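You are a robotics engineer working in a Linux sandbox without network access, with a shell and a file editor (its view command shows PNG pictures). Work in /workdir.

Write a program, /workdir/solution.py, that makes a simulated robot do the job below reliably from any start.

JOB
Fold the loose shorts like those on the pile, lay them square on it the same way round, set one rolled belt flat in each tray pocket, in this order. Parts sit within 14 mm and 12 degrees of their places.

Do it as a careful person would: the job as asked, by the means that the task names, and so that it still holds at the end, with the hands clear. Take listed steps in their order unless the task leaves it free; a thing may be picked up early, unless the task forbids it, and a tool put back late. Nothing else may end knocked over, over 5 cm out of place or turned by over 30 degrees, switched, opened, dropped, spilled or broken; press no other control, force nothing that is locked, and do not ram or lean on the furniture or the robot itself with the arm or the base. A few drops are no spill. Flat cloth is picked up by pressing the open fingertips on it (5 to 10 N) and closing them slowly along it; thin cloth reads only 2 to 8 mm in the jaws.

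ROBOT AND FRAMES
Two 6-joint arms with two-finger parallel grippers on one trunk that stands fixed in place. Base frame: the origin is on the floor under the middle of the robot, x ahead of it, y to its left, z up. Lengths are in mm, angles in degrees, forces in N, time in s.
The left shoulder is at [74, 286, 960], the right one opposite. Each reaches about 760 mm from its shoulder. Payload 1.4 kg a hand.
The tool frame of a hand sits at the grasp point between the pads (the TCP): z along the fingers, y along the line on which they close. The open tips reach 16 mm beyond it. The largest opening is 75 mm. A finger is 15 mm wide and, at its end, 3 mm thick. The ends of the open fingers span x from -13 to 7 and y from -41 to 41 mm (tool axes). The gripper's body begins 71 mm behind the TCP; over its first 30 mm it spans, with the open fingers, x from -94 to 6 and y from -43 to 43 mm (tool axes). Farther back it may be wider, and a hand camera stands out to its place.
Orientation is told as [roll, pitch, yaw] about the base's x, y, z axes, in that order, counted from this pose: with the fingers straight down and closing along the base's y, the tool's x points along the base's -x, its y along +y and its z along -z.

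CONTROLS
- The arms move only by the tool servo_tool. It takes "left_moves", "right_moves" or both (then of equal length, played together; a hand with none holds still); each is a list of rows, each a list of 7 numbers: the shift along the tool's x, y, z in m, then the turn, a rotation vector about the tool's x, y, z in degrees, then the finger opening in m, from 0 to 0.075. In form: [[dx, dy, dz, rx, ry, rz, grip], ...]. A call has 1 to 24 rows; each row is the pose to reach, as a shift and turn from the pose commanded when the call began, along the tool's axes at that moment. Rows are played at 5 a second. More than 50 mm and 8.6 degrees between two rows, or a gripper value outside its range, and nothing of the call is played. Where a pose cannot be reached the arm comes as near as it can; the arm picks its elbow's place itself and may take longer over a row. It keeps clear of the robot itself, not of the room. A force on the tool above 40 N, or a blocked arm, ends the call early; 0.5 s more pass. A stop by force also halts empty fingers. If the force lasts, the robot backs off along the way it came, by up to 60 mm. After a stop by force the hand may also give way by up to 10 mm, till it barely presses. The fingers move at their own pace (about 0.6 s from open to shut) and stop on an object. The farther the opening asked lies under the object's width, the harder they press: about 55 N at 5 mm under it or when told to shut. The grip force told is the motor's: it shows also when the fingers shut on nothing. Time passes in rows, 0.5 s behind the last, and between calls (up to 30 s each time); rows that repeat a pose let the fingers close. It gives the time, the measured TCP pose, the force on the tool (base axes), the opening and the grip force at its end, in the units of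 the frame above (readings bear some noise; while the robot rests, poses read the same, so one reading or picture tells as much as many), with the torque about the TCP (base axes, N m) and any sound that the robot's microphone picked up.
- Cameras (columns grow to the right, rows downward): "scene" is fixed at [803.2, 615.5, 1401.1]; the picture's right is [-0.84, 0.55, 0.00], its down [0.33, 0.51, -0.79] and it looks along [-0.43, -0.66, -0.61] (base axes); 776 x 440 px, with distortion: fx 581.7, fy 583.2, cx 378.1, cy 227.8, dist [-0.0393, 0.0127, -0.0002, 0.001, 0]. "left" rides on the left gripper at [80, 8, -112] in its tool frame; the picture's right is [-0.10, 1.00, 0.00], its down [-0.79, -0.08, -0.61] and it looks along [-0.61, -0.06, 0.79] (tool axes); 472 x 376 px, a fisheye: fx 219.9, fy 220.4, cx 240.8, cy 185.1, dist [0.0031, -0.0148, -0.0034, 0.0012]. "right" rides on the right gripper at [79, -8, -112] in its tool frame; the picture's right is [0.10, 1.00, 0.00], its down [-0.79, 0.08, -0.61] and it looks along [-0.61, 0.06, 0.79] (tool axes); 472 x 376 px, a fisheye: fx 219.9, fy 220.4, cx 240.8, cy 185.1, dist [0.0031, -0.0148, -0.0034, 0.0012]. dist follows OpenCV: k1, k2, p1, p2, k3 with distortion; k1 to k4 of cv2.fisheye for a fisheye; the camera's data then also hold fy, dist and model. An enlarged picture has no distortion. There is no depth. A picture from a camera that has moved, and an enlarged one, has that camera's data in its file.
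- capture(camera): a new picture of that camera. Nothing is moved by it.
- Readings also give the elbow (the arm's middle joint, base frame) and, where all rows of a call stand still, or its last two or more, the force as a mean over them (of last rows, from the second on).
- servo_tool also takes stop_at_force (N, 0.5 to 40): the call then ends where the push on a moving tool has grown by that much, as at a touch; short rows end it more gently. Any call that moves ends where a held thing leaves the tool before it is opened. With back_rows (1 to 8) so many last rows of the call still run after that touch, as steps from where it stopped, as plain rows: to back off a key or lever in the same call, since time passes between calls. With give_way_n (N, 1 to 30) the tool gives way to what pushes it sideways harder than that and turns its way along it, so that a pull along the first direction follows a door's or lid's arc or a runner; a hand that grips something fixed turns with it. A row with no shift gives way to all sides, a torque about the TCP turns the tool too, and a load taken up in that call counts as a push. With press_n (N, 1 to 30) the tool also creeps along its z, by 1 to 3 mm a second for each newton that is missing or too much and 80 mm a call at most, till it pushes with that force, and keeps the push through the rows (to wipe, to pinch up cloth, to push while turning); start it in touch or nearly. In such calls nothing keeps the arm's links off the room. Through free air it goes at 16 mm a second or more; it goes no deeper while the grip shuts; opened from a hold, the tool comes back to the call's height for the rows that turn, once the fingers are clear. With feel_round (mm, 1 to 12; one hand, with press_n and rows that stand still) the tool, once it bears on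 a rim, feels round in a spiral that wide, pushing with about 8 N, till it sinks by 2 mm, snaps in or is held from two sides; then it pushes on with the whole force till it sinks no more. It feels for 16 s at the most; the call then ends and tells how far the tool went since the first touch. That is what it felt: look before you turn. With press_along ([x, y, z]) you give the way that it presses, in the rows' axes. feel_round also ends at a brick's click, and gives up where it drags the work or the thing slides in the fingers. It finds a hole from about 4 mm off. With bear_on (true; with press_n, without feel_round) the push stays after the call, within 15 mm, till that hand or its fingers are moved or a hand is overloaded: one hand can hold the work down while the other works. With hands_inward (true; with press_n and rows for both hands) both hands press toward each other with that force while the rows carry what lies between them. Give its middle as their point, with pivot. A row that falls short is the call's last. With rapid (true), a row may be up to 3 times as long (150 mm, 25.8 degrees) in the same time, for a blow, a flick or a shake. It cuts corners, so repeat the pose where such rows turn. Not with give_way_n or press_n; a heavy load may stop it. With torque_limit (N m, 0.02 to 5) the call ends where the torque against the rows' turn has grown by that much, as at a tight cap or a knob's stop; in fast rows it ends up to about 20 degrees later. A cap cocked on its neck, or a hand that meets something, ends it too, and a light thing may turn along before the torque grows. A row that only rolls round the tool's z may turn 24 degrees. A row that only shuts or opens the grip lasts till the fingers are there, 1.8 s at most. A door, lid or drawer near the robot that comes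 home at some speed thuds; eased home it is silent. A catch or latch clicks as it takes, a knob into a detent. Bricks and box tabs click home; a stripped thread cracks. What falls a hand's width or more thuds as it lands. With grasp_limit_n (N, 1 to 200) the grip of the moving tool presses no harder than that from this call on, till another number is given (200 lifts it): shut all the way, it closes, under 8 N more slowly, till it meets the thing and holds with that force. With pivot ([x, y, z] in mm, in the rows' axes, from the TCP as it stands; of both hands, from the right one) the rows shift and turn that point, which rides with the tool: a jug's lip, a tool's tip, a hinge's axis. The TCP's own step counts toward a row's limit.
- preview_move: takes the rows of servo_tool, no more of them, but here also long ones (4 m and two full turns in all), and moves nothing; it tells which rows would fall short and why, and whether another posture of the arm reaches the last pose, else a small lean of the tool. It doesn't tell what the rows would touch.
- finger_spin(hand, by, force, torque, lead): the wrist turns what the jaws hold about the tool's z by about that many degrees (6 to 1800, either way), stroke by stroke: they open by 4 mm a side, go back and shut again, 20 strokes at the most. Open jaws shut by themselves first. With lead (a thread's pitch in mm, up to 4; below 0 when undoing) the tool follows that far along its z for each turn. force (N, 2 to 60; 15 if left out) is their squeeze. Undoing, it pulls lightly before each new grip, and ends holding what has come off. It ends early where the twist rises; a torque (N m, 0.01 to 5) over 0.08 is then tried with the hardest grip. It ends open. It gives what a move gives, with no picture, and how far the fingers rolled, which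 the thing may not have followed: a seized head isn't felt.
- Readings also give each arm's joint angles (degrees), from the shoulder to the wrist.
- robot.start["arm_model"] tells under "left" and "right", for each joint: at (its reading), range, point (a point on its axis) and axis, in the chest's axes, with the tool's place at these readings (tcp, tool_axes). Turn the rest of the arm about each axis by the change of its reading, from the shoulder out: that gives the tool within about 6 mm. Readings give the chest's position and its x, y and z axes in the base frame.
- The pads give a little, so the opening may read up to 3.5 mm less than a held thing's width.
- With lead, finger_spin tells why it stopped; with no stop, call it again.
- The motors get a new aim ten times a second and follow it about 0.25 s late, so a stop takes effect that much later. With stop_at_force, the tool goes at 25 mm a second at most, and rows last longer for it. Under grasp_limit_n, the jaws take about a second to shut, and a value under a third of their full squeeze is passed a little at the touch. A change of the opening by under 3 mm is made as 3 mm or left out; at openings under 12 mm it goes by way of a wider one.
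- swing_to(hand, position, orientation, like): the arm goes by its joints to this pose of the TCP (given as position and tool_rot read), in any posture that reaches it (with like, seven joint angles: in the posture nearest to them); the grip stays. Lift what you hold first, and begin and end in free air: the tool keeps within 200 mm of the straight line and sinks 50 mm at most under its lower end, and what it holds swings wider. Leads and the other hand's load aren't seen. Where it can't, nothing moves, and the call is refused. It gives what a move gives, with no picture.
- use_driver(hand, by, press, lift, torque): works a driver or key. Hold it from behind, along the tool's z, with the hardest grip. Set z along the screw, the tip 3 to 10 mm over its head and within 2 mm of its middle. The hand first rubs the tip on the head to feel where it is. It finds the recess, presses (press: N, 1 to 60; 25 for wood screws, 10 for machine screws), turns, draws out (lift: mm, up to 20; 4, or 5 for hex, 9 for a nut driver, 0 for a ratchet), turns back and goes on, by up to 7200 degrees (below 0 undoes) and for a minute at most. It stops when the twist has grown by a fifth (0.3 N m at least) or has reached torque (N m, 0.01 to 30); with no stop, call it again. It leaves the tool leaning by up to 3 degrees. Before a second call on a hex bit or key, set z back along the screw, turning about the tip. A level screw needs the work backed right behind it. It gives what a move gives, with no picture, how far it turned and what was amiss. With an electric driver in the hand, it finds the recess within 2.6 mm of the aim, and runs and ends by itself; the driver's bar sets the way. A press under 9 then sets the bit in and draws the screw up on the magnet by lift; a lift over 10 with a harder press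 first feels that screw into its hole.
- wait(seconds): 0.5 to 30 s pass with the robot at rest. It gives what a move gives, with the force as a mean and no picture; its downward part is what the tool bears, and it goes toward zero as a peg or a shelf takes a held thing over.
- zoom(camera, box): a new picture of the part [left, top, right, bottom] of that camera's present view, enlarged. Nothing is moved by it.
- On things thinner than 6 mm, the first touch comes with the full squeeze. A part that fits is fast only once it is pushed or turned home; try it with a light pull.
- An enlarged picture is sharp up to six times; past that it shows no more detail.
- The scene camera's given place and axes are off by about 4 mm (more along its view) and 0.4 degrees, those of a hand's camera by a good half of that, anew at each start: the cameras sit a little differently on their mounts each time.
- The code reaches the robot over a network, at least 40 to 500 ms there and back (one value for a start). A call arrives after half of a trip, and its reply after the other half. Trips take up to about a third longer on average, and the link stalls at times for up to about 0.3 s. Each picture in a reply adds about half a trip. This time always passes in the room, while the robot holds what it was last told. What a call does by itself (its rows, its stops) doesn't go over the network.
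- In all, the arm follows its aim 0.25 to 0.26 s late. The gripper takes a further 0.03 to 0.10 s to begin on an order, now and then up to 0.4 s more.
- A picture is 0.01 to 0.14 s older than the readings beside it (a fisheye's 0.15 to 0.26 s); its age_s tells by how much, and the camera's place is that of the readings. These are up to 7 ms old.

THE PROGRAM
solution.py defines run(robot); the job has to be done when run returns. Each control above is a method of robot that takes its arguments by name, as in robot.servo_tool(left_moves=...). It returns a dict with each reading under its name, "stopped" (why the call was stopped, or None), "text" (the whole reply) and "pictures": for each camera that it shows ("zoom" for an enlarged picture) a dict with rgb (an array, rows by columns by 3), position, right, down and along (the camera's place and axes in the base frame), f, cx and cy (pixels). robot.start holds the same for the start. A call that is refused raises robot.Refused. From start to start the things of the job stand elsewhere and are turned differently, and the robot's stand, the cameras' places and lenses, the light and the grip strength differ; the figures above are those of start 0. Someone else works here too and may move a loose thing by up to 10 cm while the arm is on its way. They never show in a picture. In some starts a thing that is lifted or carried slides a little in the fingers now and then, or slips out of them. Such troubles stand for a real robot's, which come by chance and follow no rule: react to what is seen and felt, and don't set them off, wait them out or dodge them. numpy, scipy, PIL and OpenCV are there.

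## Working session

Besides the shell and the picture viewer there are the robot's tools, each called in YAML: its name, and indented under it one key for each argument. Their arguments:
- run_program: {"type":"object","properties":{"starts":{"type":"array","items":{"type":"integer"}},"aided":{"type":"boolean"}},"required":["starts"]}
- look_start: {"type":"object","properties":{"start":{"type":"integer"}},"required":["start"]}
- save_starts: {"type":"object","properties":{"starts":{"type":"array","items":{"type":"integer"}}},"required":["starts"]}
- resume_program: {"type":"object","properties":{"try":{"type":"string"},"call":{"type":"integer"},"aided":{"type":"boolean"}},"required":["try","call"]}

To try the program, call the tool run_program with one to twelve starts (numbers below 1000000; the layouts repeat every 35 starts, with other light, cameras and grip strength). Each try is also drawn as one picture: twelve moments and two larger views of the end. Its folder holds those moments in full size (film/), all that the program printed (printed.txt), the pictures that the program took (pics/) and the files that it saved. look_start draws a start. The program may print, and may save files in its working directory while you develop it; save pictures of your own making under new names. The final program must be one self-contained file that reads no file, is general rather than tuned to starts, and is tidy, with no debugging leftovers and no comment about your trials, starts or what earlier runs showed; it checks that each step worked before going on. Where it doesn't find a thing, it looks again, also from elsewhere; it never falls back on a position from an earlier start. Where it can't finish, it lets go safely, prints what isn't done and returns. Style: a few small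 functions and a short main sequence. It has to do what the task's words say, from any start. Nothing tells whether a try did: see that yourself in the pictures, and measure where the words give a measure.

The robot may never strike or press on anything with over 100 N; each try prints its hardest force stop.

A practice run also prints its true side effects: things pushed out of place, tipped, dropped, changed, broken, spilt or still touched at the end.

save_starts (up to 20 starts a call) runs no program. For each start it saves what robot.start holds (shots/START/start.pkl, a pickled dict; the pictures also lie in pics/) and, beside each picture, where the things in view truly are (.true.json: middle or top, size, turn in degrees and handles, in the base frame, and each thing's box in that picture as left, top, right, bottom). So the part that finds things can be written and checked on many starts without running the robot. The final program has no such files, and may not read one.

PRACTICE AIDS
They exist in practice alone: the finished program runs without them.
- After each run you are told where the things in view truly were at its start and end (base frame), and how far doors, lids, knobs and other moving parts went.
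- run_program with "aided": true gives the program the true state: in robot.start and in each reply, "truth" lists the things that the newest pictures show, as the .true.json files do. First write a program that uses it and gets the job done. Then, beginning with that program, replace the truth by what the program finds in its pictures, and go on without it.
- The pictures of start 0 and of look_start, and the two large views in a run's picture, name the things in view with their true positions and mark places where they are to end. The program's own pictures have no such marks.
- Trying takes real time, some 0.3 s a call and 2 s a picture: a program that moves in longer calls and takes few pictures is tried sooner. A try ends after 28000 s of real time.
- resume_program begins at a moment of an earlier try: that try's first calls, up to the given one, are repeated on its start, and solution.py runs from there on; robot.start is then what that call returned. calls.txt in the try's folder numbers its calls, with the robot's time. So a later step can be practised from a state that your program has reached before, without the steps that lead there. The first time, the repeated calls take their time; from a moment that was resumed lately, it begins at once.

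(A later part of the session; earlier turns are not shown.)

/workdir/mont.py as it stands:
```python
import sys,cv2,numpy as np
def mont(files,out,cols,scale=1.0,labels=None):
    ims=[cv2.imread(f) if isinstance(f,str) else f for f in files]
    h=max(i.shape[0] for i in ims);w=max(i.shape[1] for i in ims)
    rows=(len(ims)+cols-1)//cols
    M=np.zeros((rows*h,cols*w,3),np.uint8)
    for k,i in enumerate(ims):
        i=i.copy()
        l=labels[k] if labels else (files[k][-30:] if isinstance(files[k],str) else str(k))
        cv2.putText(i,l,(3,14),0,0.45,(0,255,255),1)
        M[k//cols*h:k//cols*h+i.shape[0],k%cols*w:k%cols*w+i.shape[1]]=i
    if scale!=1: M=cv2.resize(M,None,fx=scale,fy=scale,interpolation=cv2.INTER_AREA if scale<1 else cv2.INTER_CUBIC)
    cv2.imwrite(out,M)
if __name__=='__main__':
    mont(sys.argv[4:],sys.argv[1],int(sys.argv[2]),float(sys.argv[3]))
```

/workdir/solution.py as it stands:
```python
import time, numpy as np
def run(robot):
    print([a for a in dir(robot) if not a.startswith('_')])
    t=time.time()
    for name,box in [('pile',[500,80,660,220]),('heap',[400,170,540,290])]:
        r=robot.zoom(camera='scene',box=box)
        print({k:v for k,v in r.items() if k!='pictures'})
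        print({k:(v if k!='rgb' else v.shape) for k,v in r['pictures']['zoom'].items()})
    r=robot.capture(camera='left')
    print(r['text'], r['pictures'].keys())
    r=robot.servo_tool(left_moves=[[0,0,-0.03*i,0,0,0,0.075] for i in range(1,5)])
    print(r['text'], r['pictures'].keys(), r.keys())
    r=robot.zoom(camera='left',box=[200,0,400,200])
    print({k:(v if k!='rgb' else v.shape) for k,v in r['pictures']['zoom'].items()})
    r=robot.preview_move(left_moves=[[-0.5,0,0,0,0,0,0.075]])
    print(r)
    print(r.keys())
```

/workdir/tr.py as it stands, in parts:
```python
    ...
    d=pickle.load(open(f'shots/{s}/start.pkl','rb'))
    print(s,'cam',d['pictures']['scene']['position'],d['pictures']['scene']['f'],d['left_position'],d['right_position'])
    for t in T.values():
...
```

View /workdir/v/a.png

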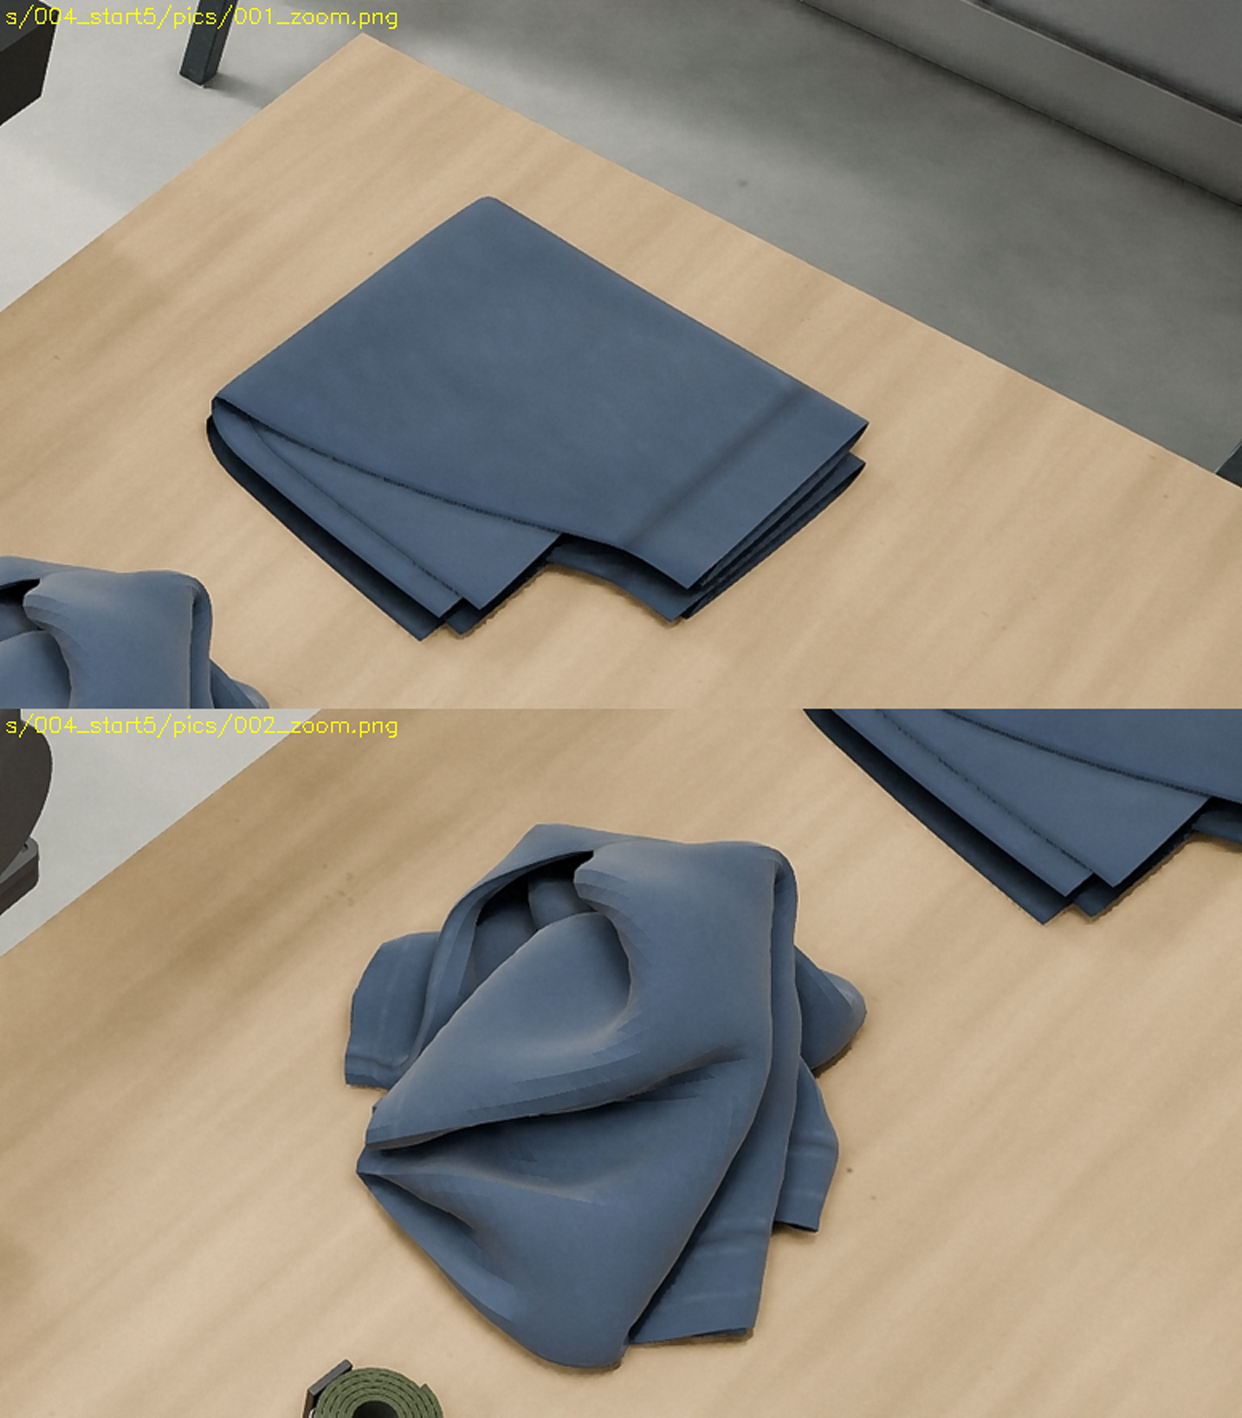

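```bash
cd /workdir; cat > cam.py <<'E'
import json,cv2,numpy as np,pickle
def load(p):
    d=json.load(open(p.replace('.png','.json')))
    d['rgb']=cv2.imread(p)[:,:,::-1].copy()
    for k in ('position','right','down','along'): d[k]=np.array(d[k],float)
    return d
def axes(pic): return np.array([pic['right'],pic['down'],pic['along']],float)
def project(pic,P):
    P=np.asarray(P,float); c=(P-pic['position'])@axes(pic).T
    x,y,z=c[...,0],c[...,1],c[...,2]
    k=pic.get('dist')
    if pic.get('model')=='fisheye':
        r=np.hypot(x,y)+1e-9; t=np.arctan2(r,z)
        s=t*(1+k[0]*t**2+k[1]*t**4+k[2]*t**6+k[3]*t**8)/r
        u,v=x*s,y*s
    else:
        z=np.maximum(z,1e-3);u,v=x/z,y/z
        if k is not None:
            r2=u*u+v*v;s=1+k[0]*r2+k[1]*r2**2+k[4]*r2**3
            u,v=u*s+2*k[2]*u*v+k[3]*(r2+2*u*u),v*s+k[2]*(r2+2*v*v)+2*k[3]*u*v
    return np.stack([u*pic['f']+pic['cx'],v*pic.get('fy',pic['f'])+pic['cy']],-1)
def rays(pic,px):
    px=np.asarray(px,float).reshape(-1,2)
    n=(px-[pic['cx'],pic['cy']])/[pic['f'],pic.get('fy',pic['f'])]
    k=pic.get('dist')
    if pic.get('model')=='fisheye':
        rd=np.hypot(*n.T)+1e-9;t=rd.copy()
        for _ in range(8): t=rd/(1+k[0]*t**2+k[1]*t**4+k[2]*t**6+k[3]*t**8)
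        c=np.c_[n*(np.sin(t)/rd)[:,None],np.cos(t)]
    else:
        if k is not None: n=cv2.undistortPoints(n[:,None],np.eye(3),np.array(k,float))[:,0]
        c=np.c_[n,np.ones(len(n))];c/=np.linalg.norm(c,axis=1)[:,None]
    return c@axes(pic)
def unproj(pic,px,z=740):
    d=rays(pic,px);return pic['position']+d*((z-pic['position'][2])/d[:,2])[:,None]
def ortho(pic,x0,x1,y0,y1,z=740,s=1.0,grid=0):
    # up = +x, left = +y
    X,Y=np.meshgrid(np.arange(x1,x0,-s),np.arange(y1,y0,-s),indexing='ij')
    uv=project(pic,np.stack([X,Y,np.full_like(X,z)],-1)).astype(np.float32)
    im=cv2.remap(np.ascontiguousarray(pic['rgb'][:,:,::-1]),uv[...,0],uv[...,1],cv2.INTER_CUBIC)
    if grid:
        o=im.copy()
        for x in range(int(np.ceil(x0/grid))*grid,int(x1),grid):
            r=int((x1-x)/s);cv2.line(o,(0,r),(im.shape[1],r),(255,255,255),1);cv2.putText(im,str(x),(0,r-2),0,0.4,(0,0,255),1)
        for y in range(int(np.ceil(y0/grid))*grid,int(y1),grid):
            c=int((y1-y)/s);cv2.line(o,(c,0),(c,im.shape[0]),(255,255,255),1);cv2.putText(im,str(y),(c+2,im.shape[0]-4),0,0.4,(0,0,255),1)
        im=cv2.addWeighted(im,0.8,o,0.2,0)
    return im
E
python3 - <<'E'
from cam import *
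from mont import mont
p=load('runs/004_start5/pics/001_zoom.png')
a=ortho(p,280,680,180,580,z=765,s=0.6,grid=50)
for n,px,z in [('fold-centre',(488,197),768),('waist-centre',(868,424),768),('waist side',(690,587),768),('fold side',(213,400),766),('hem out top',(478,609),760),('hem out 2',(441,617),757),('hem out 3',(462,633),746),('hem out 4',(421,639),742),('waist c low',(865,464),750),('waist s low',(675,622),750),('table corner',(362,33),740)]:
    print(n,unproj(p,np.array(px)/1.6,z).round())
p=load('runs/004_start5/pics/002_zoom.png')
im=p['rgb'][:,:,::-1].copy()
for i,P in enumerate([[443.0, 60.0, 741.0], [441.0, -54.0, 741.0], [548.0, -76.0, 747.0], [583.0, 44.0, 742.0],[511,-30,741]]):
    u=project(p,P).astype(int);cv2.circle(im,tuple(u),3,(0,0,255),-1);cv2.putText(im,str(i),tuple(u),0,0.5,(0,0,255))
mont([a,im],'v/a.png',2,1.2)
E
```

```text
fold-centre [[407. 575. 768.]]
waist-centre [[671. 557. 768.]]
waist side [[659. 371. 768.]]
fold side [[390. 304. 766.]]
hem out top [[584. 282. 760.]]
hem out 2 [[572. 265. 757.]]
hem out 3 [[584. 274. 746.]]
hem out 4 [[570. 258. 742.]]
waist c low [[683. 548. 750.]]
waist s low [[664. 361. 750.]]
table corner [[240. 701. 740.]]
```

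View /workdir/v/a.png

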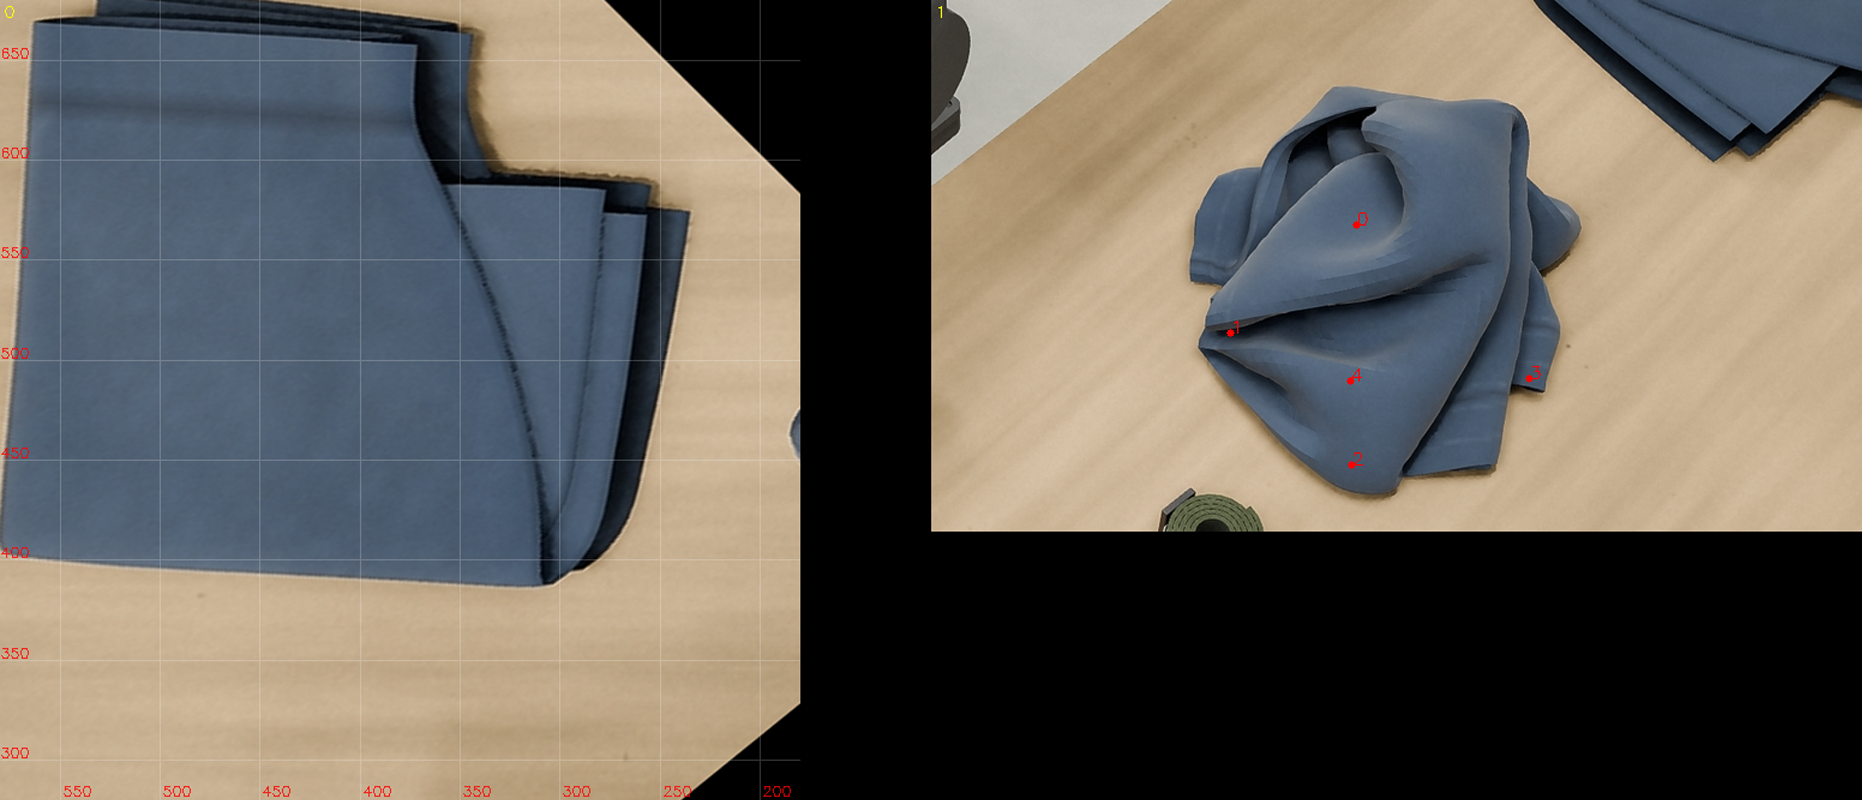

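```bash
cd /workdir; cat > kin.py <<'E'
import numpy as np,pickle
from scipy.spatial.transform import Rotation as Rot
DOWN=np.diag([-1.,1,-1])
def rot(rpy): return Rot.from_euler('xyz',rpy,degrees=True).as_matrix()@DOWN
class Arm:
    def __init__(s,start,side):
        m=start['arm_model'][side];k=[0,1,3,4,5,6]
        s.at=np.array(m['at'])[k];s.lim=np.array(m['range'])[k]
        s.pt=np.array(m['point'])[k]+start['chest position'];s.ax=np.array(m['axis'])[k];s.ax/=np.linalg.norm(s.ax,axis=1)[:,None]
        s.tcp=np.array(m['tcp'])+start['chest position'];s.R0=np.array(m['tool_axes']).T
    def fk(s,q,full=False):
        R=np.eye(3);t=np.zeros(3);A=[];P=[]
        Rs=Rot.from_rotvec(s.ax*np.radians(np.asarray(q)-s.at)[:,None]).as_matrix()
        for i in range(6):
            A.append(R@s.ax[i]);P.append(R@s.pt[i]+t)
            t=t+R@(s.pt[i]-Rs[i]@s.pt[i]);R=R@Rs[i]
        p=R@s.tcp+t
        return (p,R@s.R0,np.array(A),np.array(P)) if full else (p,R@s.R0)
    def ik(s,p,R,q0=None,it=40,margin=1):
        q=np.array(s.at if q0 is None else q0,float)
        for _ in range(it):
            pp,RR,A,P=s.fk(q,True)
            e=np.r_[p-pp,200*Rot.from_matrix(R@RR.T).as_rotvec()]
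            if np.abs(e).max()<0.3:break
            J=np.r_[np.cross(A,pp-P).T,200*A.T]
            dq=np.degrees(J.T@np.linalg.solve(J@J.T+100*np.eye(6),e))
            q=np.clip(q+dq/max(1,np.abs(dq).max()/25),s.lim[:,0]+margin,s.lim[:,1]-margin)
        return q,np.linalg.norm(e)
E
python3 - <<'E'
from cam import *
from kin import *
from mont import mont
d=pickle.load(open('shots/5/start.pkl','rb'))
L=Arm(d,'left');R=Arm(d,'right')
print(L.fk([49.6, 28.9, 62.7, 87.6, 89.6, 49.4]))
print(L.fk([0,0,90,0,90,0],True));print(R.fk([0,0,90,0,90,0],True))
# reach radius vs z and pitch (fingers tilted outward)
for z in [745,800,900,1000,1100,1200,1300,1400,1500]:
    out=[]
    for pit in [-20,0,15,30,45,60,90,120]:
        ok=[];q=None
        for r in range(100,820,10):
            q1,e=L.ik(np.array([60+r,300,z]),rot([0,-pit,0]),[0,20,80,40,90,0])
            if e<1: ok.append(r)
        out.append(f'{pit}:{(min(ok),max(ok)) if ok else None}')
    print(z,*out)
ims=[]
for s in range(0,35,2):
    p=load(f'shots/{s}/pics/000_left.png');ims.append(ortho(p,100,1100,-600,1200,s=4,grid=200))
mont(ims,'v/a.png',4,1,[str(s) for s in range(0,35,2)])
E
```

```text
(array([ 272.79435568,   -3.27263149, 1003.82985992]), array([[-0.99999795,  0.00359321,  0.00366934],
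       [ 0.00352496,  0.99992251, -0.01508751],
       [-0.00368719, -0.01506742, -0.99991353]]))
(array([ 565.33021695,  299.99576241, 1239.96263874]), array([[-1.29753986e-04,  4.12717954e-05,  1.00003408e+00],
       [-3.25907831e-05,  1.00004248e+00, -4.83129976e-05],
       [-1.00001095e+00, -1.96373078e-05, -9.41158027e-05]]), array([[ 0.00000000e+00,  0.00000000e+00, -1.00000000e+00],
       [ 4.62787599e-05,  9.99999999e-01,  0.00000000e+00],
       [ 4.62787599e-05,  9.99999999e-01, -5.24319155e-17],
       [ 4.62787599e-05,  9.99999999e-01, -5.26893473e-19],
       [ 1.36129810e-04, -6.29991890e-09,  9.99999991e-01],
       [-9.99999994e-01,  4.83113509e-05,  9.41125950e-05]]), array([[  60.1       ,  300.1       ,  919.1       ],
       [  80.11240327,  300.039045  ,  960.        ],
       [  80.04724665,  300.07697729, 1223.99464827],
       [ 325.05790101,  300.04893882, 1283.95111968],
       [ 399.06600187,  300.13109218, 1323.50114192],
       [ 434.36081357,  300.03622014, 1283.96574935]]))
(array([ 565.39946961, -299.84796433, 1239.96553748]), array([[-1.22658347e-04, -7.77208185e-05,  1.00000707e+00],
       [ 9.92922203e-05,  1.00000679e+00,  7.68532143e-05],
       [-1.00000091e+00,  1.03262333e-04, -1.19771474e-04]]), array([[ 0.00000000e+00,  0.00000000e+00,  1.00000000e+00],
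       [-2.62628729e-05,  1.00000000e+00,  0.00000000e+00],
       [-2.62628729e-05,  1.00000000e+00, -1.35885784e-20],
       [-2.62628729e-05,  1.00000000e+00, -2.17976367e-18],
       [-9.62913028e-05, -2.52888625e-09, -9.99999995e-01],
       [ 9.99999990e-01,  7.68526698e-05, -1.19770626e-04]]), array([[  60.1       , -299.9       ,  919.1       ],
       [  80.12498119, -299.88867431,  960.        ],
       [  80.06922068, -299.84329673, 1224.00828554],
       [ 325.15205222, -299.90053881, 1283.97304523],
       [ 399.10720195, -299.85229751, 1323.42039624],
       [ 434.45204717, -299.92612052, 1283.9252514 ]]))
745 -20:(100, 400) 0:(100, 490) 15:(130, 550) 30:(190, 610) 45:(250, 670) 60:(340, 720) 90:(590, 740) 120:None
800 -20:(100, 390) 0:(100, 480) 15:(100, 550) 30:(160, 610) 45:(240, 670) 60:(300, 720) 90:(570, 760) 120:(690, 700)
900 -20:(100, 320) 0:(100, 450) 15:(100, 520) 30:(100, 590) 45:(120, 650) 60:(180, 710) 90:(470, 770) 120:(700, 740)
1000 -20:None 0:(100, 340) 15:(100, 460) 30:(100, 540) 45:(100, 610) 60:(120, 680) 90:(290, 770) 120:(670, 760)
1100 -20:None 0:None 15:None 30:(130, 450) 45:(100, 540) 60:(100, 620) 90:(190, 740) 120:(570, 760)
1200 -20:None 0:None 15:None 30:None 45:(180, 420) 60:(100, 530) 90:(100, 690) 120:(200, 740)
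1300 -20:None 0:None 15:None 30:None 45:None 60:(250, 330) 90:(100, 600) 120:(100, 690)
1400 -20:None 0:None 15:None 30:None 45:None 60:None 90:(100, 440) 120:(100, 620)
1500 -20:None 0:None 15:None 30:None 45:None 60:None 90:None 120:(100, 490)
```

View /workdir/v/a.png

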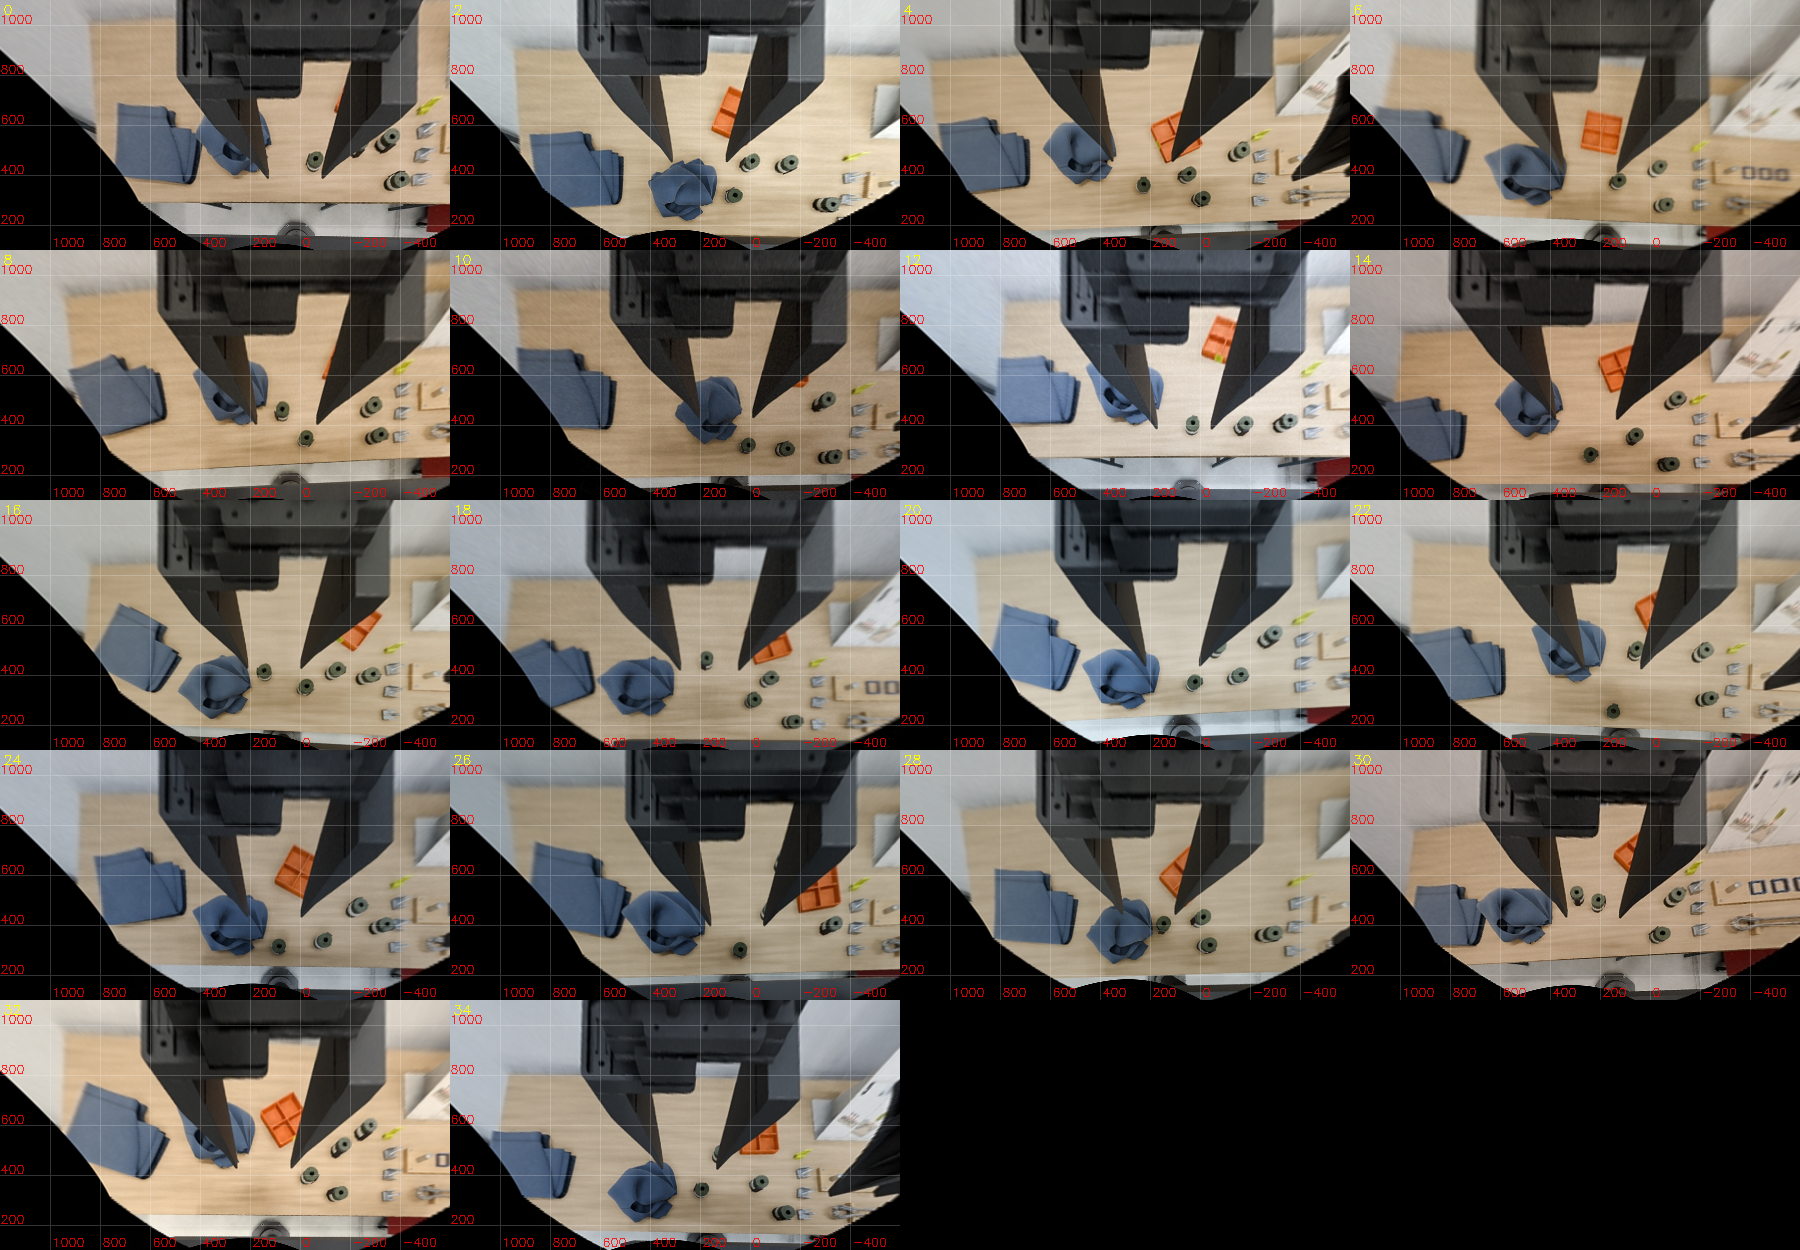

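```bash
cd /workdir; python3 - <<'E'
from cam import *
from mont import mont
ims=[];lab=[]
for s in range(35):
    p=load(f'shots/{s}/pics/000_scene.png')
    if p['position'][1]>0: continue
    im=ortho(p,100,1000,-500,1300,z=750,s=4,grid=200)
    for r in (610,720): cv2.circle(im,(int((1300-300)/4),int((1000-60)/4)),r//4,(0,255,0),1)
    cv2.circle(im,(int((1300+300)/4),int((1000-60)/4)),720//4,(0,0,255),1)
    ims.append(im);lab.append(str(s))
mont(ims,'v/a.png',4,1,lab)
import json
for s in range(35):
    T={}
    for c in ['scene','left','right']:
        for t in json.load(open(f'shots/{s}/pics/000_{c}.true.json'))['things']:
            T[(t['name'],tuple(t['centre']))]=t
    c=sorted([t['centre'][:2] for t in T.values() if 'clip body'==t['name']])
    print(s,c[0],round(np.degrees(np.arctan2(c[-1][1]-c[0][1],c[-1][0]-c[0][0]))+2.7,1) if len(c)==3 else None,end=' | ')
E
```

```text
0 [370.0, -410.0] 0.0 | 1 [320.0, -460.0] 0.0 | 2 [220.0, -360.0] 0.0 | 3 [320.0, -360.0] 0.0 | 4 [270.0, -210.0] 0.0 | 5 [320.0, -560.0] 0.0 | 6 [320.0, -210.0] 0.0 | 7 [320.0, -460.0] 0.0 | 8 [320.0, -360.0] 0.0 | 9 [270.0, -310.0] 0.0 | 10 [270.0, -410.0] 0.0 | 11 [320.0, -360.0] 0.0 | 12 [370.0, -410.0] 0.0 | 13 [370.0, -410.0] 0.0 | 14 [270.0, -160.0] 0.0 | 15 [270.0, -310.0] 0.0 | 16 [270.0, -310.0] 0.0 | 17 [320.0, -360.0] 0.0 | 18 [220.0, -260.0] 0.0 | 19 [270.0, -410.0] 0.0 | 20 [320.0, -360.0] 0.0 | 21 [370.0, -410.0] 0.0 | 22 [270.0, -310.0] 0.0 | 23 [370.0, -410.0] 0.0 | 24 [320.0, -360.0] None | 25 [320.0, -360.0] 0.0 | 26 [270.0, -410.0] 0.0 | 27 [270.0, -210.0] 0.0 | 28 [270.0, -310.0] 0.0 | 29 [320.0, -360.0] 0.0 | 30 [370.0, -160.0] 0.0 | 31 [320.0, -210.0] 0.0 | 32 [320.0, -360.0] 0.0 | 33 [320.0, -360.0] 0.0 | 34 [270.0, -210.0] 0.0 | 
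```

View /workdir/v/a.png

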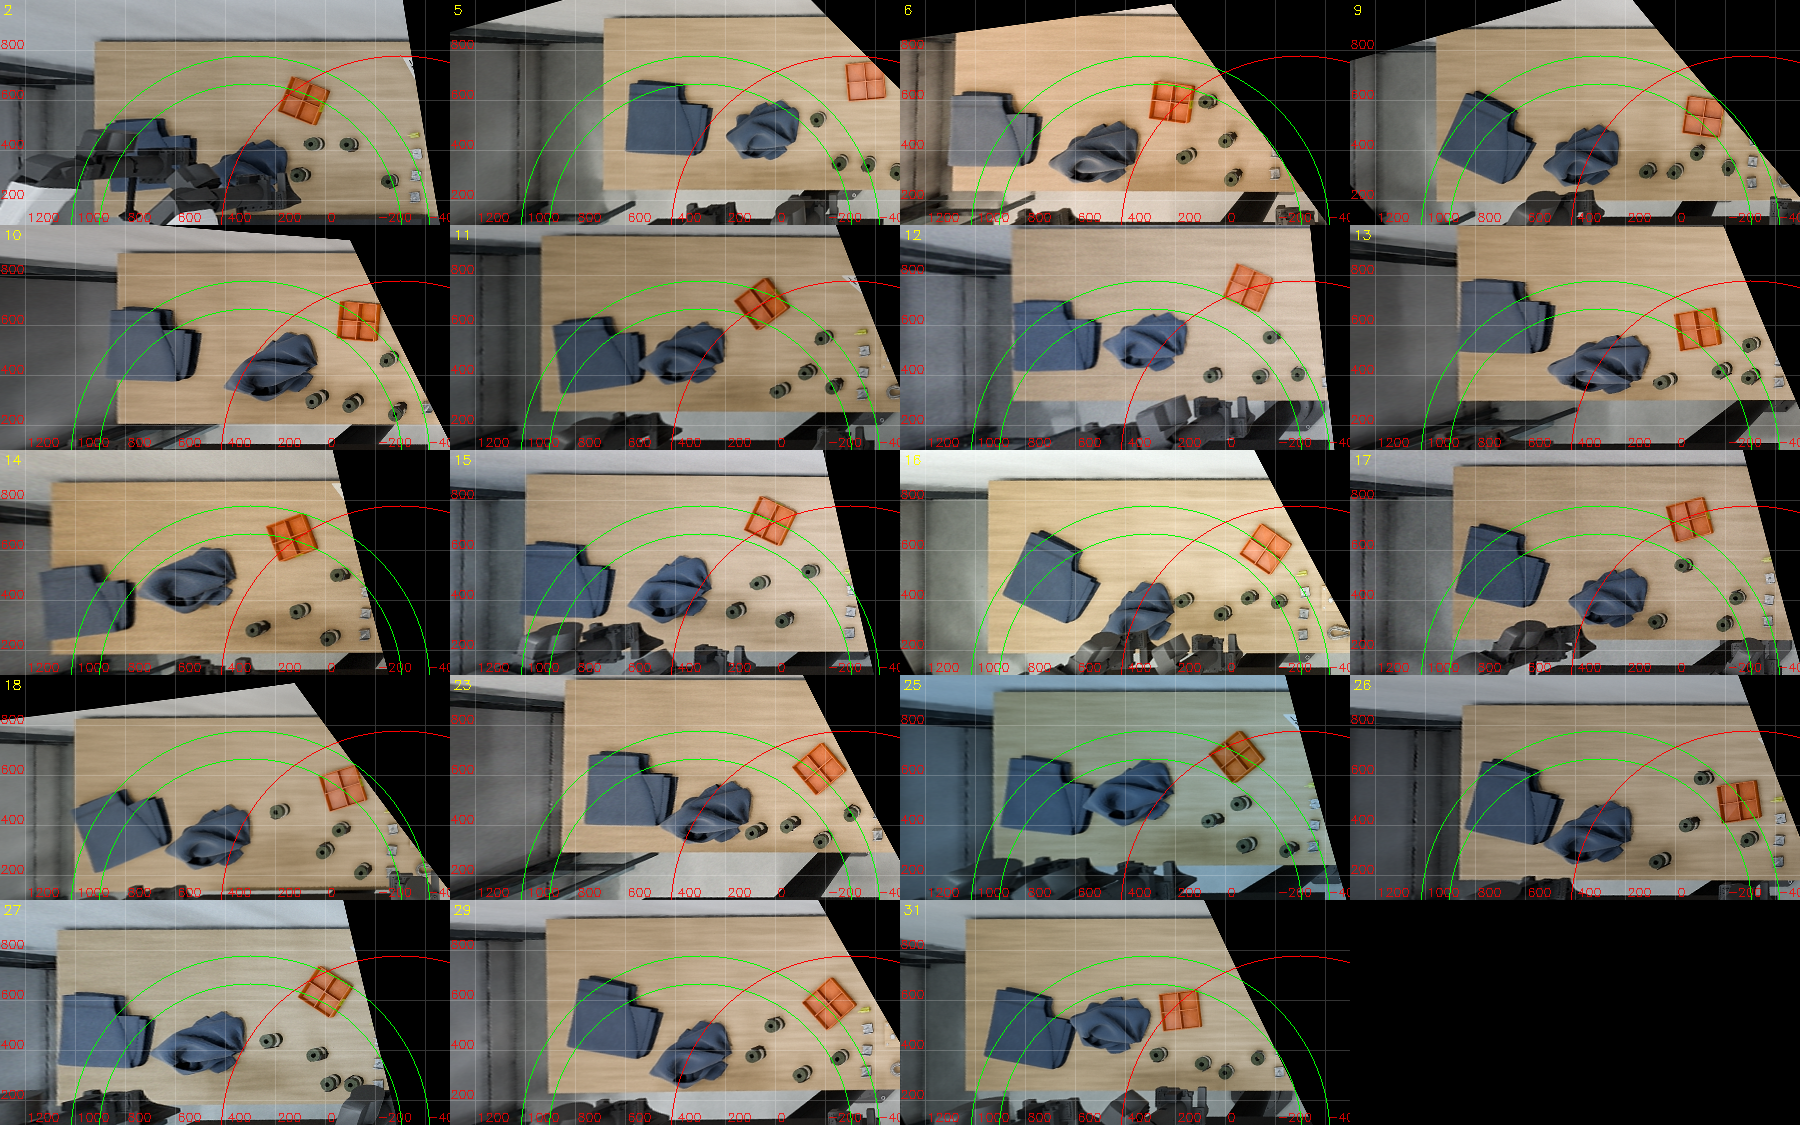

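```bash
cd /workdir; cat > lib0.py <<'E'
import time
import numpy as np, cv2
from scipy.spatial.transform import Rotation as Rot
np.set_printoptions(precision=1,suppress=True,linewidth=200)
DOWN=np.diag([-1.,1,-1])
BASE={'left':np.array([60.,300]),'right':np.array([60.,-300])}
def rot(rpy): return Rot.from_euler('xyz',rpy,degrees=True).as_matrix()@DOWN
def rpy(R): return Rot.from_matrix(R@DOWN).as_euler('xyz',degrees=True)
def Rz(a): return Rot.from_euler('z',a,degrees=True).as_matrix()
def Ry(a): return Rot.from_euler('y',a,degrees=True).as_matrix()
def Rx(a): return Rot.from_euler('x',a,degrees=True).as_matrix()
def ori(az,tilt,roll=0): return Rz(az)@Ry(-tilt)@DOWN@Rz(roll)
def azim(side,p): d=np.array(p[:2])-BASE[side];return np.degrees(np.arctan2(d[1],d[0]))
def nat(side,p,tilt,roll=0): return np.array(p,float),ori(azim(side,p),tilt,roll)
class Bot:
    def __init__(s,robot):
        s.r=robot;s.last=robot.start;s.cmd={};s.grip={};s.t0=time.time()
        for h in BASE: s.cmd[h]=s.pose(h);s.grip[h]=75. if s.last[h+'_gripper_width']>60 else 0.
    def pose(s,h): return np.array(s.last[h+'_position'],float),rot(s.last[h+'_tool_rot'])
    def report(s,hs,tag=''):
        r=s.last
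        for h in hs:
            p,R=s.pose(h);c,C=s.cmd[h]
            print(f"{tag} t={r['time_s']} real={time.time()-s.t0:.0f} {h} p={p} err={p-c} rerr={Rot.from_matrix(R@C.T).as_rotvec(degrees=True)} F={r[h+'_wrist_force']} w={r[h+'_gripper_width']} gf={r[h+'_grip_force']} q={r[h+'_joint angles']}")
        ex=[l for l in r['text'].split('\n') if not l.startswith(('left_','right_','chest','time_s','left joints','right joints'))]
        if ex or r['stopped']: print('   !!',r['stopped'],ex)
    def play(s,paths,tag='',**kw):
        n=len(next(iter(paths.values())))
        for i in range(0,n,24):
            a={}
            for h,path in paths.items():
                p0,R0=s.cmd[h]
                a[h+'_moves']=[[*map(float,R0.T@(p-p0)/1000),*map(float,Rot.from_matrix(R0.T@R).as_rotvec(degrees=True)),float(g)/1000] for p,R,g in path[i:i+24]]
            s.last=s.r.servo_tool(**a,**kw)
            for h,path in paths.items():
                p,R,g=path[i:i+24][-1];s.cmd[h]=(p,R);s.grip[h]=g
            s.report(paths,tag)
            bad=s.last['stopped'] or 'press_n' in kw or 'stop_at_force' in kw or any('out of reach' in k for k in s.last)
            if bad:
                for h in paths: s.cmd[h]=s.pose(h)
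            if s.last['stopped']: break
        return s.last
    def go(s,tag='',step=45,turn=8,n=1,hold=0,**kw):
        T={h:kw.pop(h) for h in BASE if h in kw}
        T={h:(v if isinstance(v,list) else [v]) for h,v in T.items()}
        paths={h:[] for h in T};cur={h:(*s.cmd[h],s.grip[h]) for h in T}
        for k in range(len(next(iter(T.values())))):
            m=n;seg={}
            for h in T:
                t=T[h][k];p0,R0,g0=cur[h]
                p=p0 if t[0] is None else np.array(t[0],float);R=R0 if t[1] is None else t[1];g=t[2] if len(t)>2 else g0
                w=Rot.from_matrix(R0.T@R).as_rotvec();seg[h]=(p0,R0,g0,p,w,g);cur[h]=(p,R,g)
                m=max(m,int(np.ceil(np.linalg.norm(p-p0)/step)),int(np.ceil(np.degrees(np.linalg.norm(w))/turn)))
            for h,(p0,R0,g0,p,w,g) in seg.items():
                paths[h]+=[(p0+(p-p0)*u,R0@Rot.from_rotvec(w*u).as_matrix(),g0+(g-g0)*u) for u in np.arange(1,m+1)/m]
        for h in paths: paths[h]+=[paths[h][-1]]*hold
        return s.play(paths,tag,**kw)
    def snap(s,cam='scene',box=None):
        r=s.r.zoom(camera=cam,box=box) if box else s.r.capture(camera=cam)
        for t in r.get('truth',[]):
            if 'shorts' in t['name']: print('   truth',{k:v for k,v in t.items() if k not in('name','box')})
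        return r['pictures']['zoom' if box else cam]
E
cat > mk.sh <<'E'
#!/bin/bash
cat lib0.py "$@" > solution.py; python3 -m py_compile solution.py; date
E
chmod +x mk.sh; cat > e1.py <<'E'
def run(robot):
    b=Bot(robot)
    c=np.array([586,50,741.])
    az=azim('left',c)
    R=ori(az,20,0)
    b.go(left=([330,100,950],ori(az,20,0)),tag='out')
    b.go(left=(c+[0,0,150],R,40),tag='above')
    b.snap('left')
    b.go(left=(c+[0,0,45],R,40),tag='near')
    b.snap('left');b.snap('scene',[380,130,580,300])
    b.go(left=(None,None),n=8,press_n=7,tag='press')
    b.snap('left')
    b.go(left=(None,None,0),n=10,hold=2,press_n=7,tag='pinch')
    b.snap('left');b.snap('scene',[380,130,580,300])
    b.go(left=(c+[0,0,120],R),tag='lift')
    b.snap('left');b.snap('scene',[380,130,580,300])
    b.go(left=nat('left',[520,100,1100],70),tag='lift2')
    b.snap('scene',[330,30,630,300])
    b.go(left=nat('left',[480,100,1400],110),tag='lift3')
    b.snap('scene');b.snap('right');b.snap('left')
E
./mk.sh e1.py
```

```text
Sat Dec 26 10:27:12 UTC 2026
```

run_program:
  starts: [5]
  aided: true

```text
start 5: the program ran to its end; ended at 21 s after 20 calls; force stops 0; side effects: none; picture: runs/005_start5/film.png
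truly, at the start (base frame, mm): blue work shorts middle [489.0, 44.0, 773.0], its own corners (two of the hem, then the upper outer ends) [[443.0, 60.0, 741.0], [441.0, -54.0, 741.0], [548.0, -76.0, 747.0], [583.0, 44.0, 742.0]], the middle of its top edge [511.0, -30.0, 741.0], 18% lying open; orange tray middle [680.0, -356.0, 751.0], turned -85.0 degrees; rolled belt middle [352.0, -369.0, 758.0], turned -151.0 degrees; rolled belt middle [323.0, -481.0, 758.0], turned -66.0 degrees; rolled belt middle [530.0, -169.0, 758.0], turned -95.0 degrees; rolled belt middle [359.0, -256.0, 758.0], turned -165.0 degrees; clip body middle [320.0, -560.0, 759.0], turned -86.0 degrees; clip body middle [405.0, -564.0, 759.0], turned -97.0 degrees; clip body middle [490.0, -568.0, 759.0], turned -81.0 degrees; lot tag middle [565.0, -560.0, 759.0], turned -82.0 degrees
truly, at the end (base frame, mm): blue work shorts middle [489.0, 44.0, 773.0], its own corners (two of the hem, then the upper outer ends) [[443.0, 60.0, 741.0], [441.0, -54.0, 741.0], [548.0, -76.0, 747.0], [583.0, 44.0, 742.0]], the middle of its top edge [511.0, -30.0, 741.0], 18% lying open; orange tray middle [680.0, -356.0, 751.0], turned -85.0 degrees; rolled belt middle [352.0, -369.0, 758.0], turned -151.0 degrees; rolled belt middle [323.0, -481.0, 758.0], turned -66.0 degrees; rolled belt middle [530.0, -169.0, 758.0], turned -95.0 degrees; rolled belt middle [359.0, -256.0, 758.0], turned -165.0 degrees; clip body middle [320.0, -560.0, 759.0], turned -86.0 degrees; clip body middle [405.0, -564.0, 759.0], turned -97.0 degrees; clip body middle [490.0, -568.0, 759.0], turned -81.0 degrees; lot tag middle [565.0, -560.0, 759.0], turned -82.0 degrees
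es_open': 0.18, 'neck': [511.0, -30.0, 741.0]}
   truth {'centre': [523.0, 420.0, 748.0], 'size': [317.0, 278.0, 16.0], 'yaw': -95.0, 'tilt': 0, 'foot_top_z': [737.0, 758.0]}
   truth {'centre': [532.0, 429.0, 764.0], 'size': [317.0, 278.0, 16.0], 'yaw': -93.0, 'tilt': 0, 'foot_top_z': [756.0, 772.0]}
   truth {'centre': [489.0, 44.0, 773.0], 'corners': [[536.0, 166.0, 741.0], [382.0, 112.0, 779.0], [438.0, -71.0, 745.0], [606.0, -17.0, 749.0]], 'top_z': 854.0, 'own_corners': [[443.0, 60.0, 741.0], [441.0, -54.0, 741.0], [548.0, -76.0, 747.0], [583.0, 44.0, 742.0]], 'lies_open': 0.18, 'neck': [511.0, -30.0, 741.0]}
   truth {'centre': [523.0, 420.0, 748.0], 'size': [317.0, 278.0, 16.0], 'yaw': -95.0, 'tilt': 0, 'foot_top_z': [737.0, 758.0]}
   truth {'centre': [532.0, 429.0, 764.0], 'size': [317.0, 278.0, 16.0], 'yaw': -93.0, 'tilt': 0, 'foot_top_z': [756.0, 772.0]}
lift2 t=16.1 real=31 left p=[ 519.8  102.1 1097.7] err=[-0.2  2.1 -2.3] rerr=[-0.  -0.2 -0.2] F=[5.3, -2.9, 4.1] w=0.0 gf=39.1 q=[23.1, 3.7, 0.0, 100.7, 5.4, 89.5, -0.3]
   truth {'centre': [489.0, 44.0, 773.0], 'corners': [[536.0, 166.0, 741.0], [382.0, 112.0, 779.0], [438.0, -71.0, 745.0], [606.0, -17.0, 749.0]], 'top_z': 854.0, 'own_corners': [[443.0, 60.0, 741.0], [441.0, -54.0, 741.0], [548.0, -76.0, 747.0], [583.0, 44.0, 742.0]], 'lies_open': 0.18, 'neck': [511.0, -30.0, 741.0]}
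lift3 t=18.9 real=34 left p=[ 479.7  105.3 1399.3] err=[-0.3  5.3 -0.7] rerr=[-0.1 -0.4 -0.1] F=[-3.8, 2.6, -6.4] w=0.0 gf=39.0 q=[24.5, -2.7, 0.0, 74.6, -2.3, 89.0, 0.3]
   truth {'centre': [489.0, 44.0, 773.0], 'corners': [[536.0, 166.0, 741.0], [382.0, 112.0, 779.0], [438.0, -71.0, 745.0], [606.0, -17.0, 749.0]], 'top_z': 854.0, 'own_corners': [[443.0, 60.0, 741.0], [441.0, -54.0, 741.0], [548.0, -76.0, 747.0], [583.0, 44.0, 742.0]], 'lies_open': 0.18, 'neck': [511.0, -30.0, 741.0]}
   truth {'centre': [489.0, 44.0, 773.0], 'corners': [[536.0, 166.0, 741.0], [382.0, 112.0, 779.0], [438.0, -71.0, 745.0], [606.0, -17.0, 749.0]], 'top_z': 854.0, 'own_corners': [[443.0, 60.0, 741.0], [441.0, -54.0, 741.0], [548.0, -76.0, 747.0], [583.0, 44.0, 742.0]], 'lies_open': 0.18, 'neck': [511.0, -30.0, 741.0]}
   truth {'centre': [489.0, 44.0, 773.0], 'corners': [[536.0, 166.0, 741.0], [382.0, 112.0, 779.0], [438.0, -71.0, 745.0], [606.0, -17.0, 749.0]], 'top_z': 854.0, 'own_corners': [[443.0, 60.0, 741.0], [441.0, -54.0, 741.0], [548.0, -76.0, 747.0], [583.0, 44.0, 742.0]], 'lies_open': 0.18, 'neck': [511.0, -30.0, 741.0]}
```

```bash
cd /workdir; cat > sh.sh <<'E'
#!/bin/bash
# print log + montage of the latest (or given) run's pictures
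R=${R:-$(ls -d runs/*/ | tail -1)}
grep -v '^   truth' $R/printed.txt | cut -c1-${W:-260}
python3 - "$R" "$@" <<'P'
import sys,glob,cv2
from mont import mont
R=sys.argv[1];cols=int(sys.argv[2]) if len(sys.argv)>2 else 4;H=int(sys.argv[3]) if len(sys.argv)>3 else 330
f=sorted(x for x in glob.glob(R+'/pics/*.png') if '/000_' not in x)
if len(sys.argv)>4: f=eval('f['+sys.argv[4]+']')
ims=[]
for x in f:
    i=cv2.imread(x);s=min(H/i.shape[0],H*1.45/i.shape[1]);ims.append(cv2.resize(i,None,fx=s,fy=s,interpolation=cv2.INTER_AREA))
if ims: mont(ims,'v/a.png',cols,1,[x.split('/')[-1] for x in f])
P
E
chmod +x sh.sh; ./sh.sh
```

```text
out t=1.8 real=1 left p=[328.4  99.4 948.6] err=[-1.6 -0.6 -1.4] rerr=[0.3 0.1 0.1] F=[5.2, -2.9, 2.0] w=74.9 gf=0.0 q=[37.4, 5.7, 0.0, 105.6, 49.4, 94.3, 11.4]
above t=3.9 real=2 left p=[547.2  56.8 896.5] err=[-38.8   6.8   5.5] rerr=[0.2 0.1 0.1] F=[-3.2, 1.6, -0.2] w=39.8 gf=0.0 q=[26.6, 68.5, 0.0, 16.6, 75.1, 90.5, 1.1]
   !! None ["left hand out of reach, approached as far as the arm can: row 6 (row 6: the arm can't take that pose from this posture; short by 38.0 mm and 0.0 degrees)"]
near t=5.6 real=4 left p=[568.5  55.2 833.2] err=[-17.5   5.2  47.2] rerr=[ 0.1 -0.2  0.2] F=[-3.4, 1.3, 1.1] w=39.8 gf=0.0 q=[25.8, 75.7, 0.0, 17.0, 67.3, 90.4, 0.4]
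   !! None ["left hand out of reach, approached as far as the arm can: row 2 (row 2: the arm can't take that pose from this posture; short by 10.0 mm and 0.0 degrees)"]
press t=8.3 real=12 left p=[571.9  54.1 824.2] err=[ 3.4 -1.1 -9. ] rerr=[-0.1 -0.3 -0. ] F=[-0.1, -0.3, 0.0] w=39.8 gf=0.0 q=[25.8, 77.8, 0.0, 14.7, 67.0, 90.4, 0.4]
   !! None ["left hand out of reach, approached as far as the arm can: row 4 (row 4: the arm can't take that pose from this posture; short by 0.0 mm and 0.0 degrees)"]
pinch t=10.5 real=19 left p=[573.6  53.3 814.5] err=[ 1.7 -0.8 -9.7] rerr=[-0.2  0.2 -0. ] F=[0.4, -0.9, 0.6] w=24.2 gf=0.1 q=[25.6, 79.2, 0.0, 14.1, 66.3, 90.1, 0.4]
   !! None ["left hand out of reach, approached as far as the arm can: row 4 (row 4: the arm can't take that pose from this posture; short by 0.0 mm and 0.0 degrees)"]
lift t=12.6 real=27 left p=[572.5  53.9 812.8] err=[-13.5   3.9 -48.2] rerr=[-0.  -0.   0.2] F=[-1.1, 0.4, 0.4] w=0.0 gf=38.6 q=[25.7, 78.9, 0.0, 15.1, 66.0, 90.1, 0.4]
   !! None ["left hand out of reach, approached as far as the arm can: row 1 (row 1: the arm can't take that pose from this posture; short by 25.0 mm and 0.0 degrees)"]
lift2 t=16.1 real=31 left p=[ 519.8  102.1 1097.7] err=[-0.2  2.1 -2.3] rerr=[-0.  -0.2 -0.2] F=[5.3, -2.9, 4.1] w=0.0 gf=39.1 q=[23.1, 3.7, 0.0, 100.7, 5.4, 89.5, -0.3]
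lift3 t=18.9 real=34 left p=[ 479.7  105.3 1399.3] err=[-0.3  5.3 -0.7] rerr=[-0.1 -0.4 -0.1] F=[-3.8, 2.6, -6.4] w=0.0 gf=39.0 q=[24.5, -2.7, 0.0, 74.6, -2.3, 89.0, 0.3]
```

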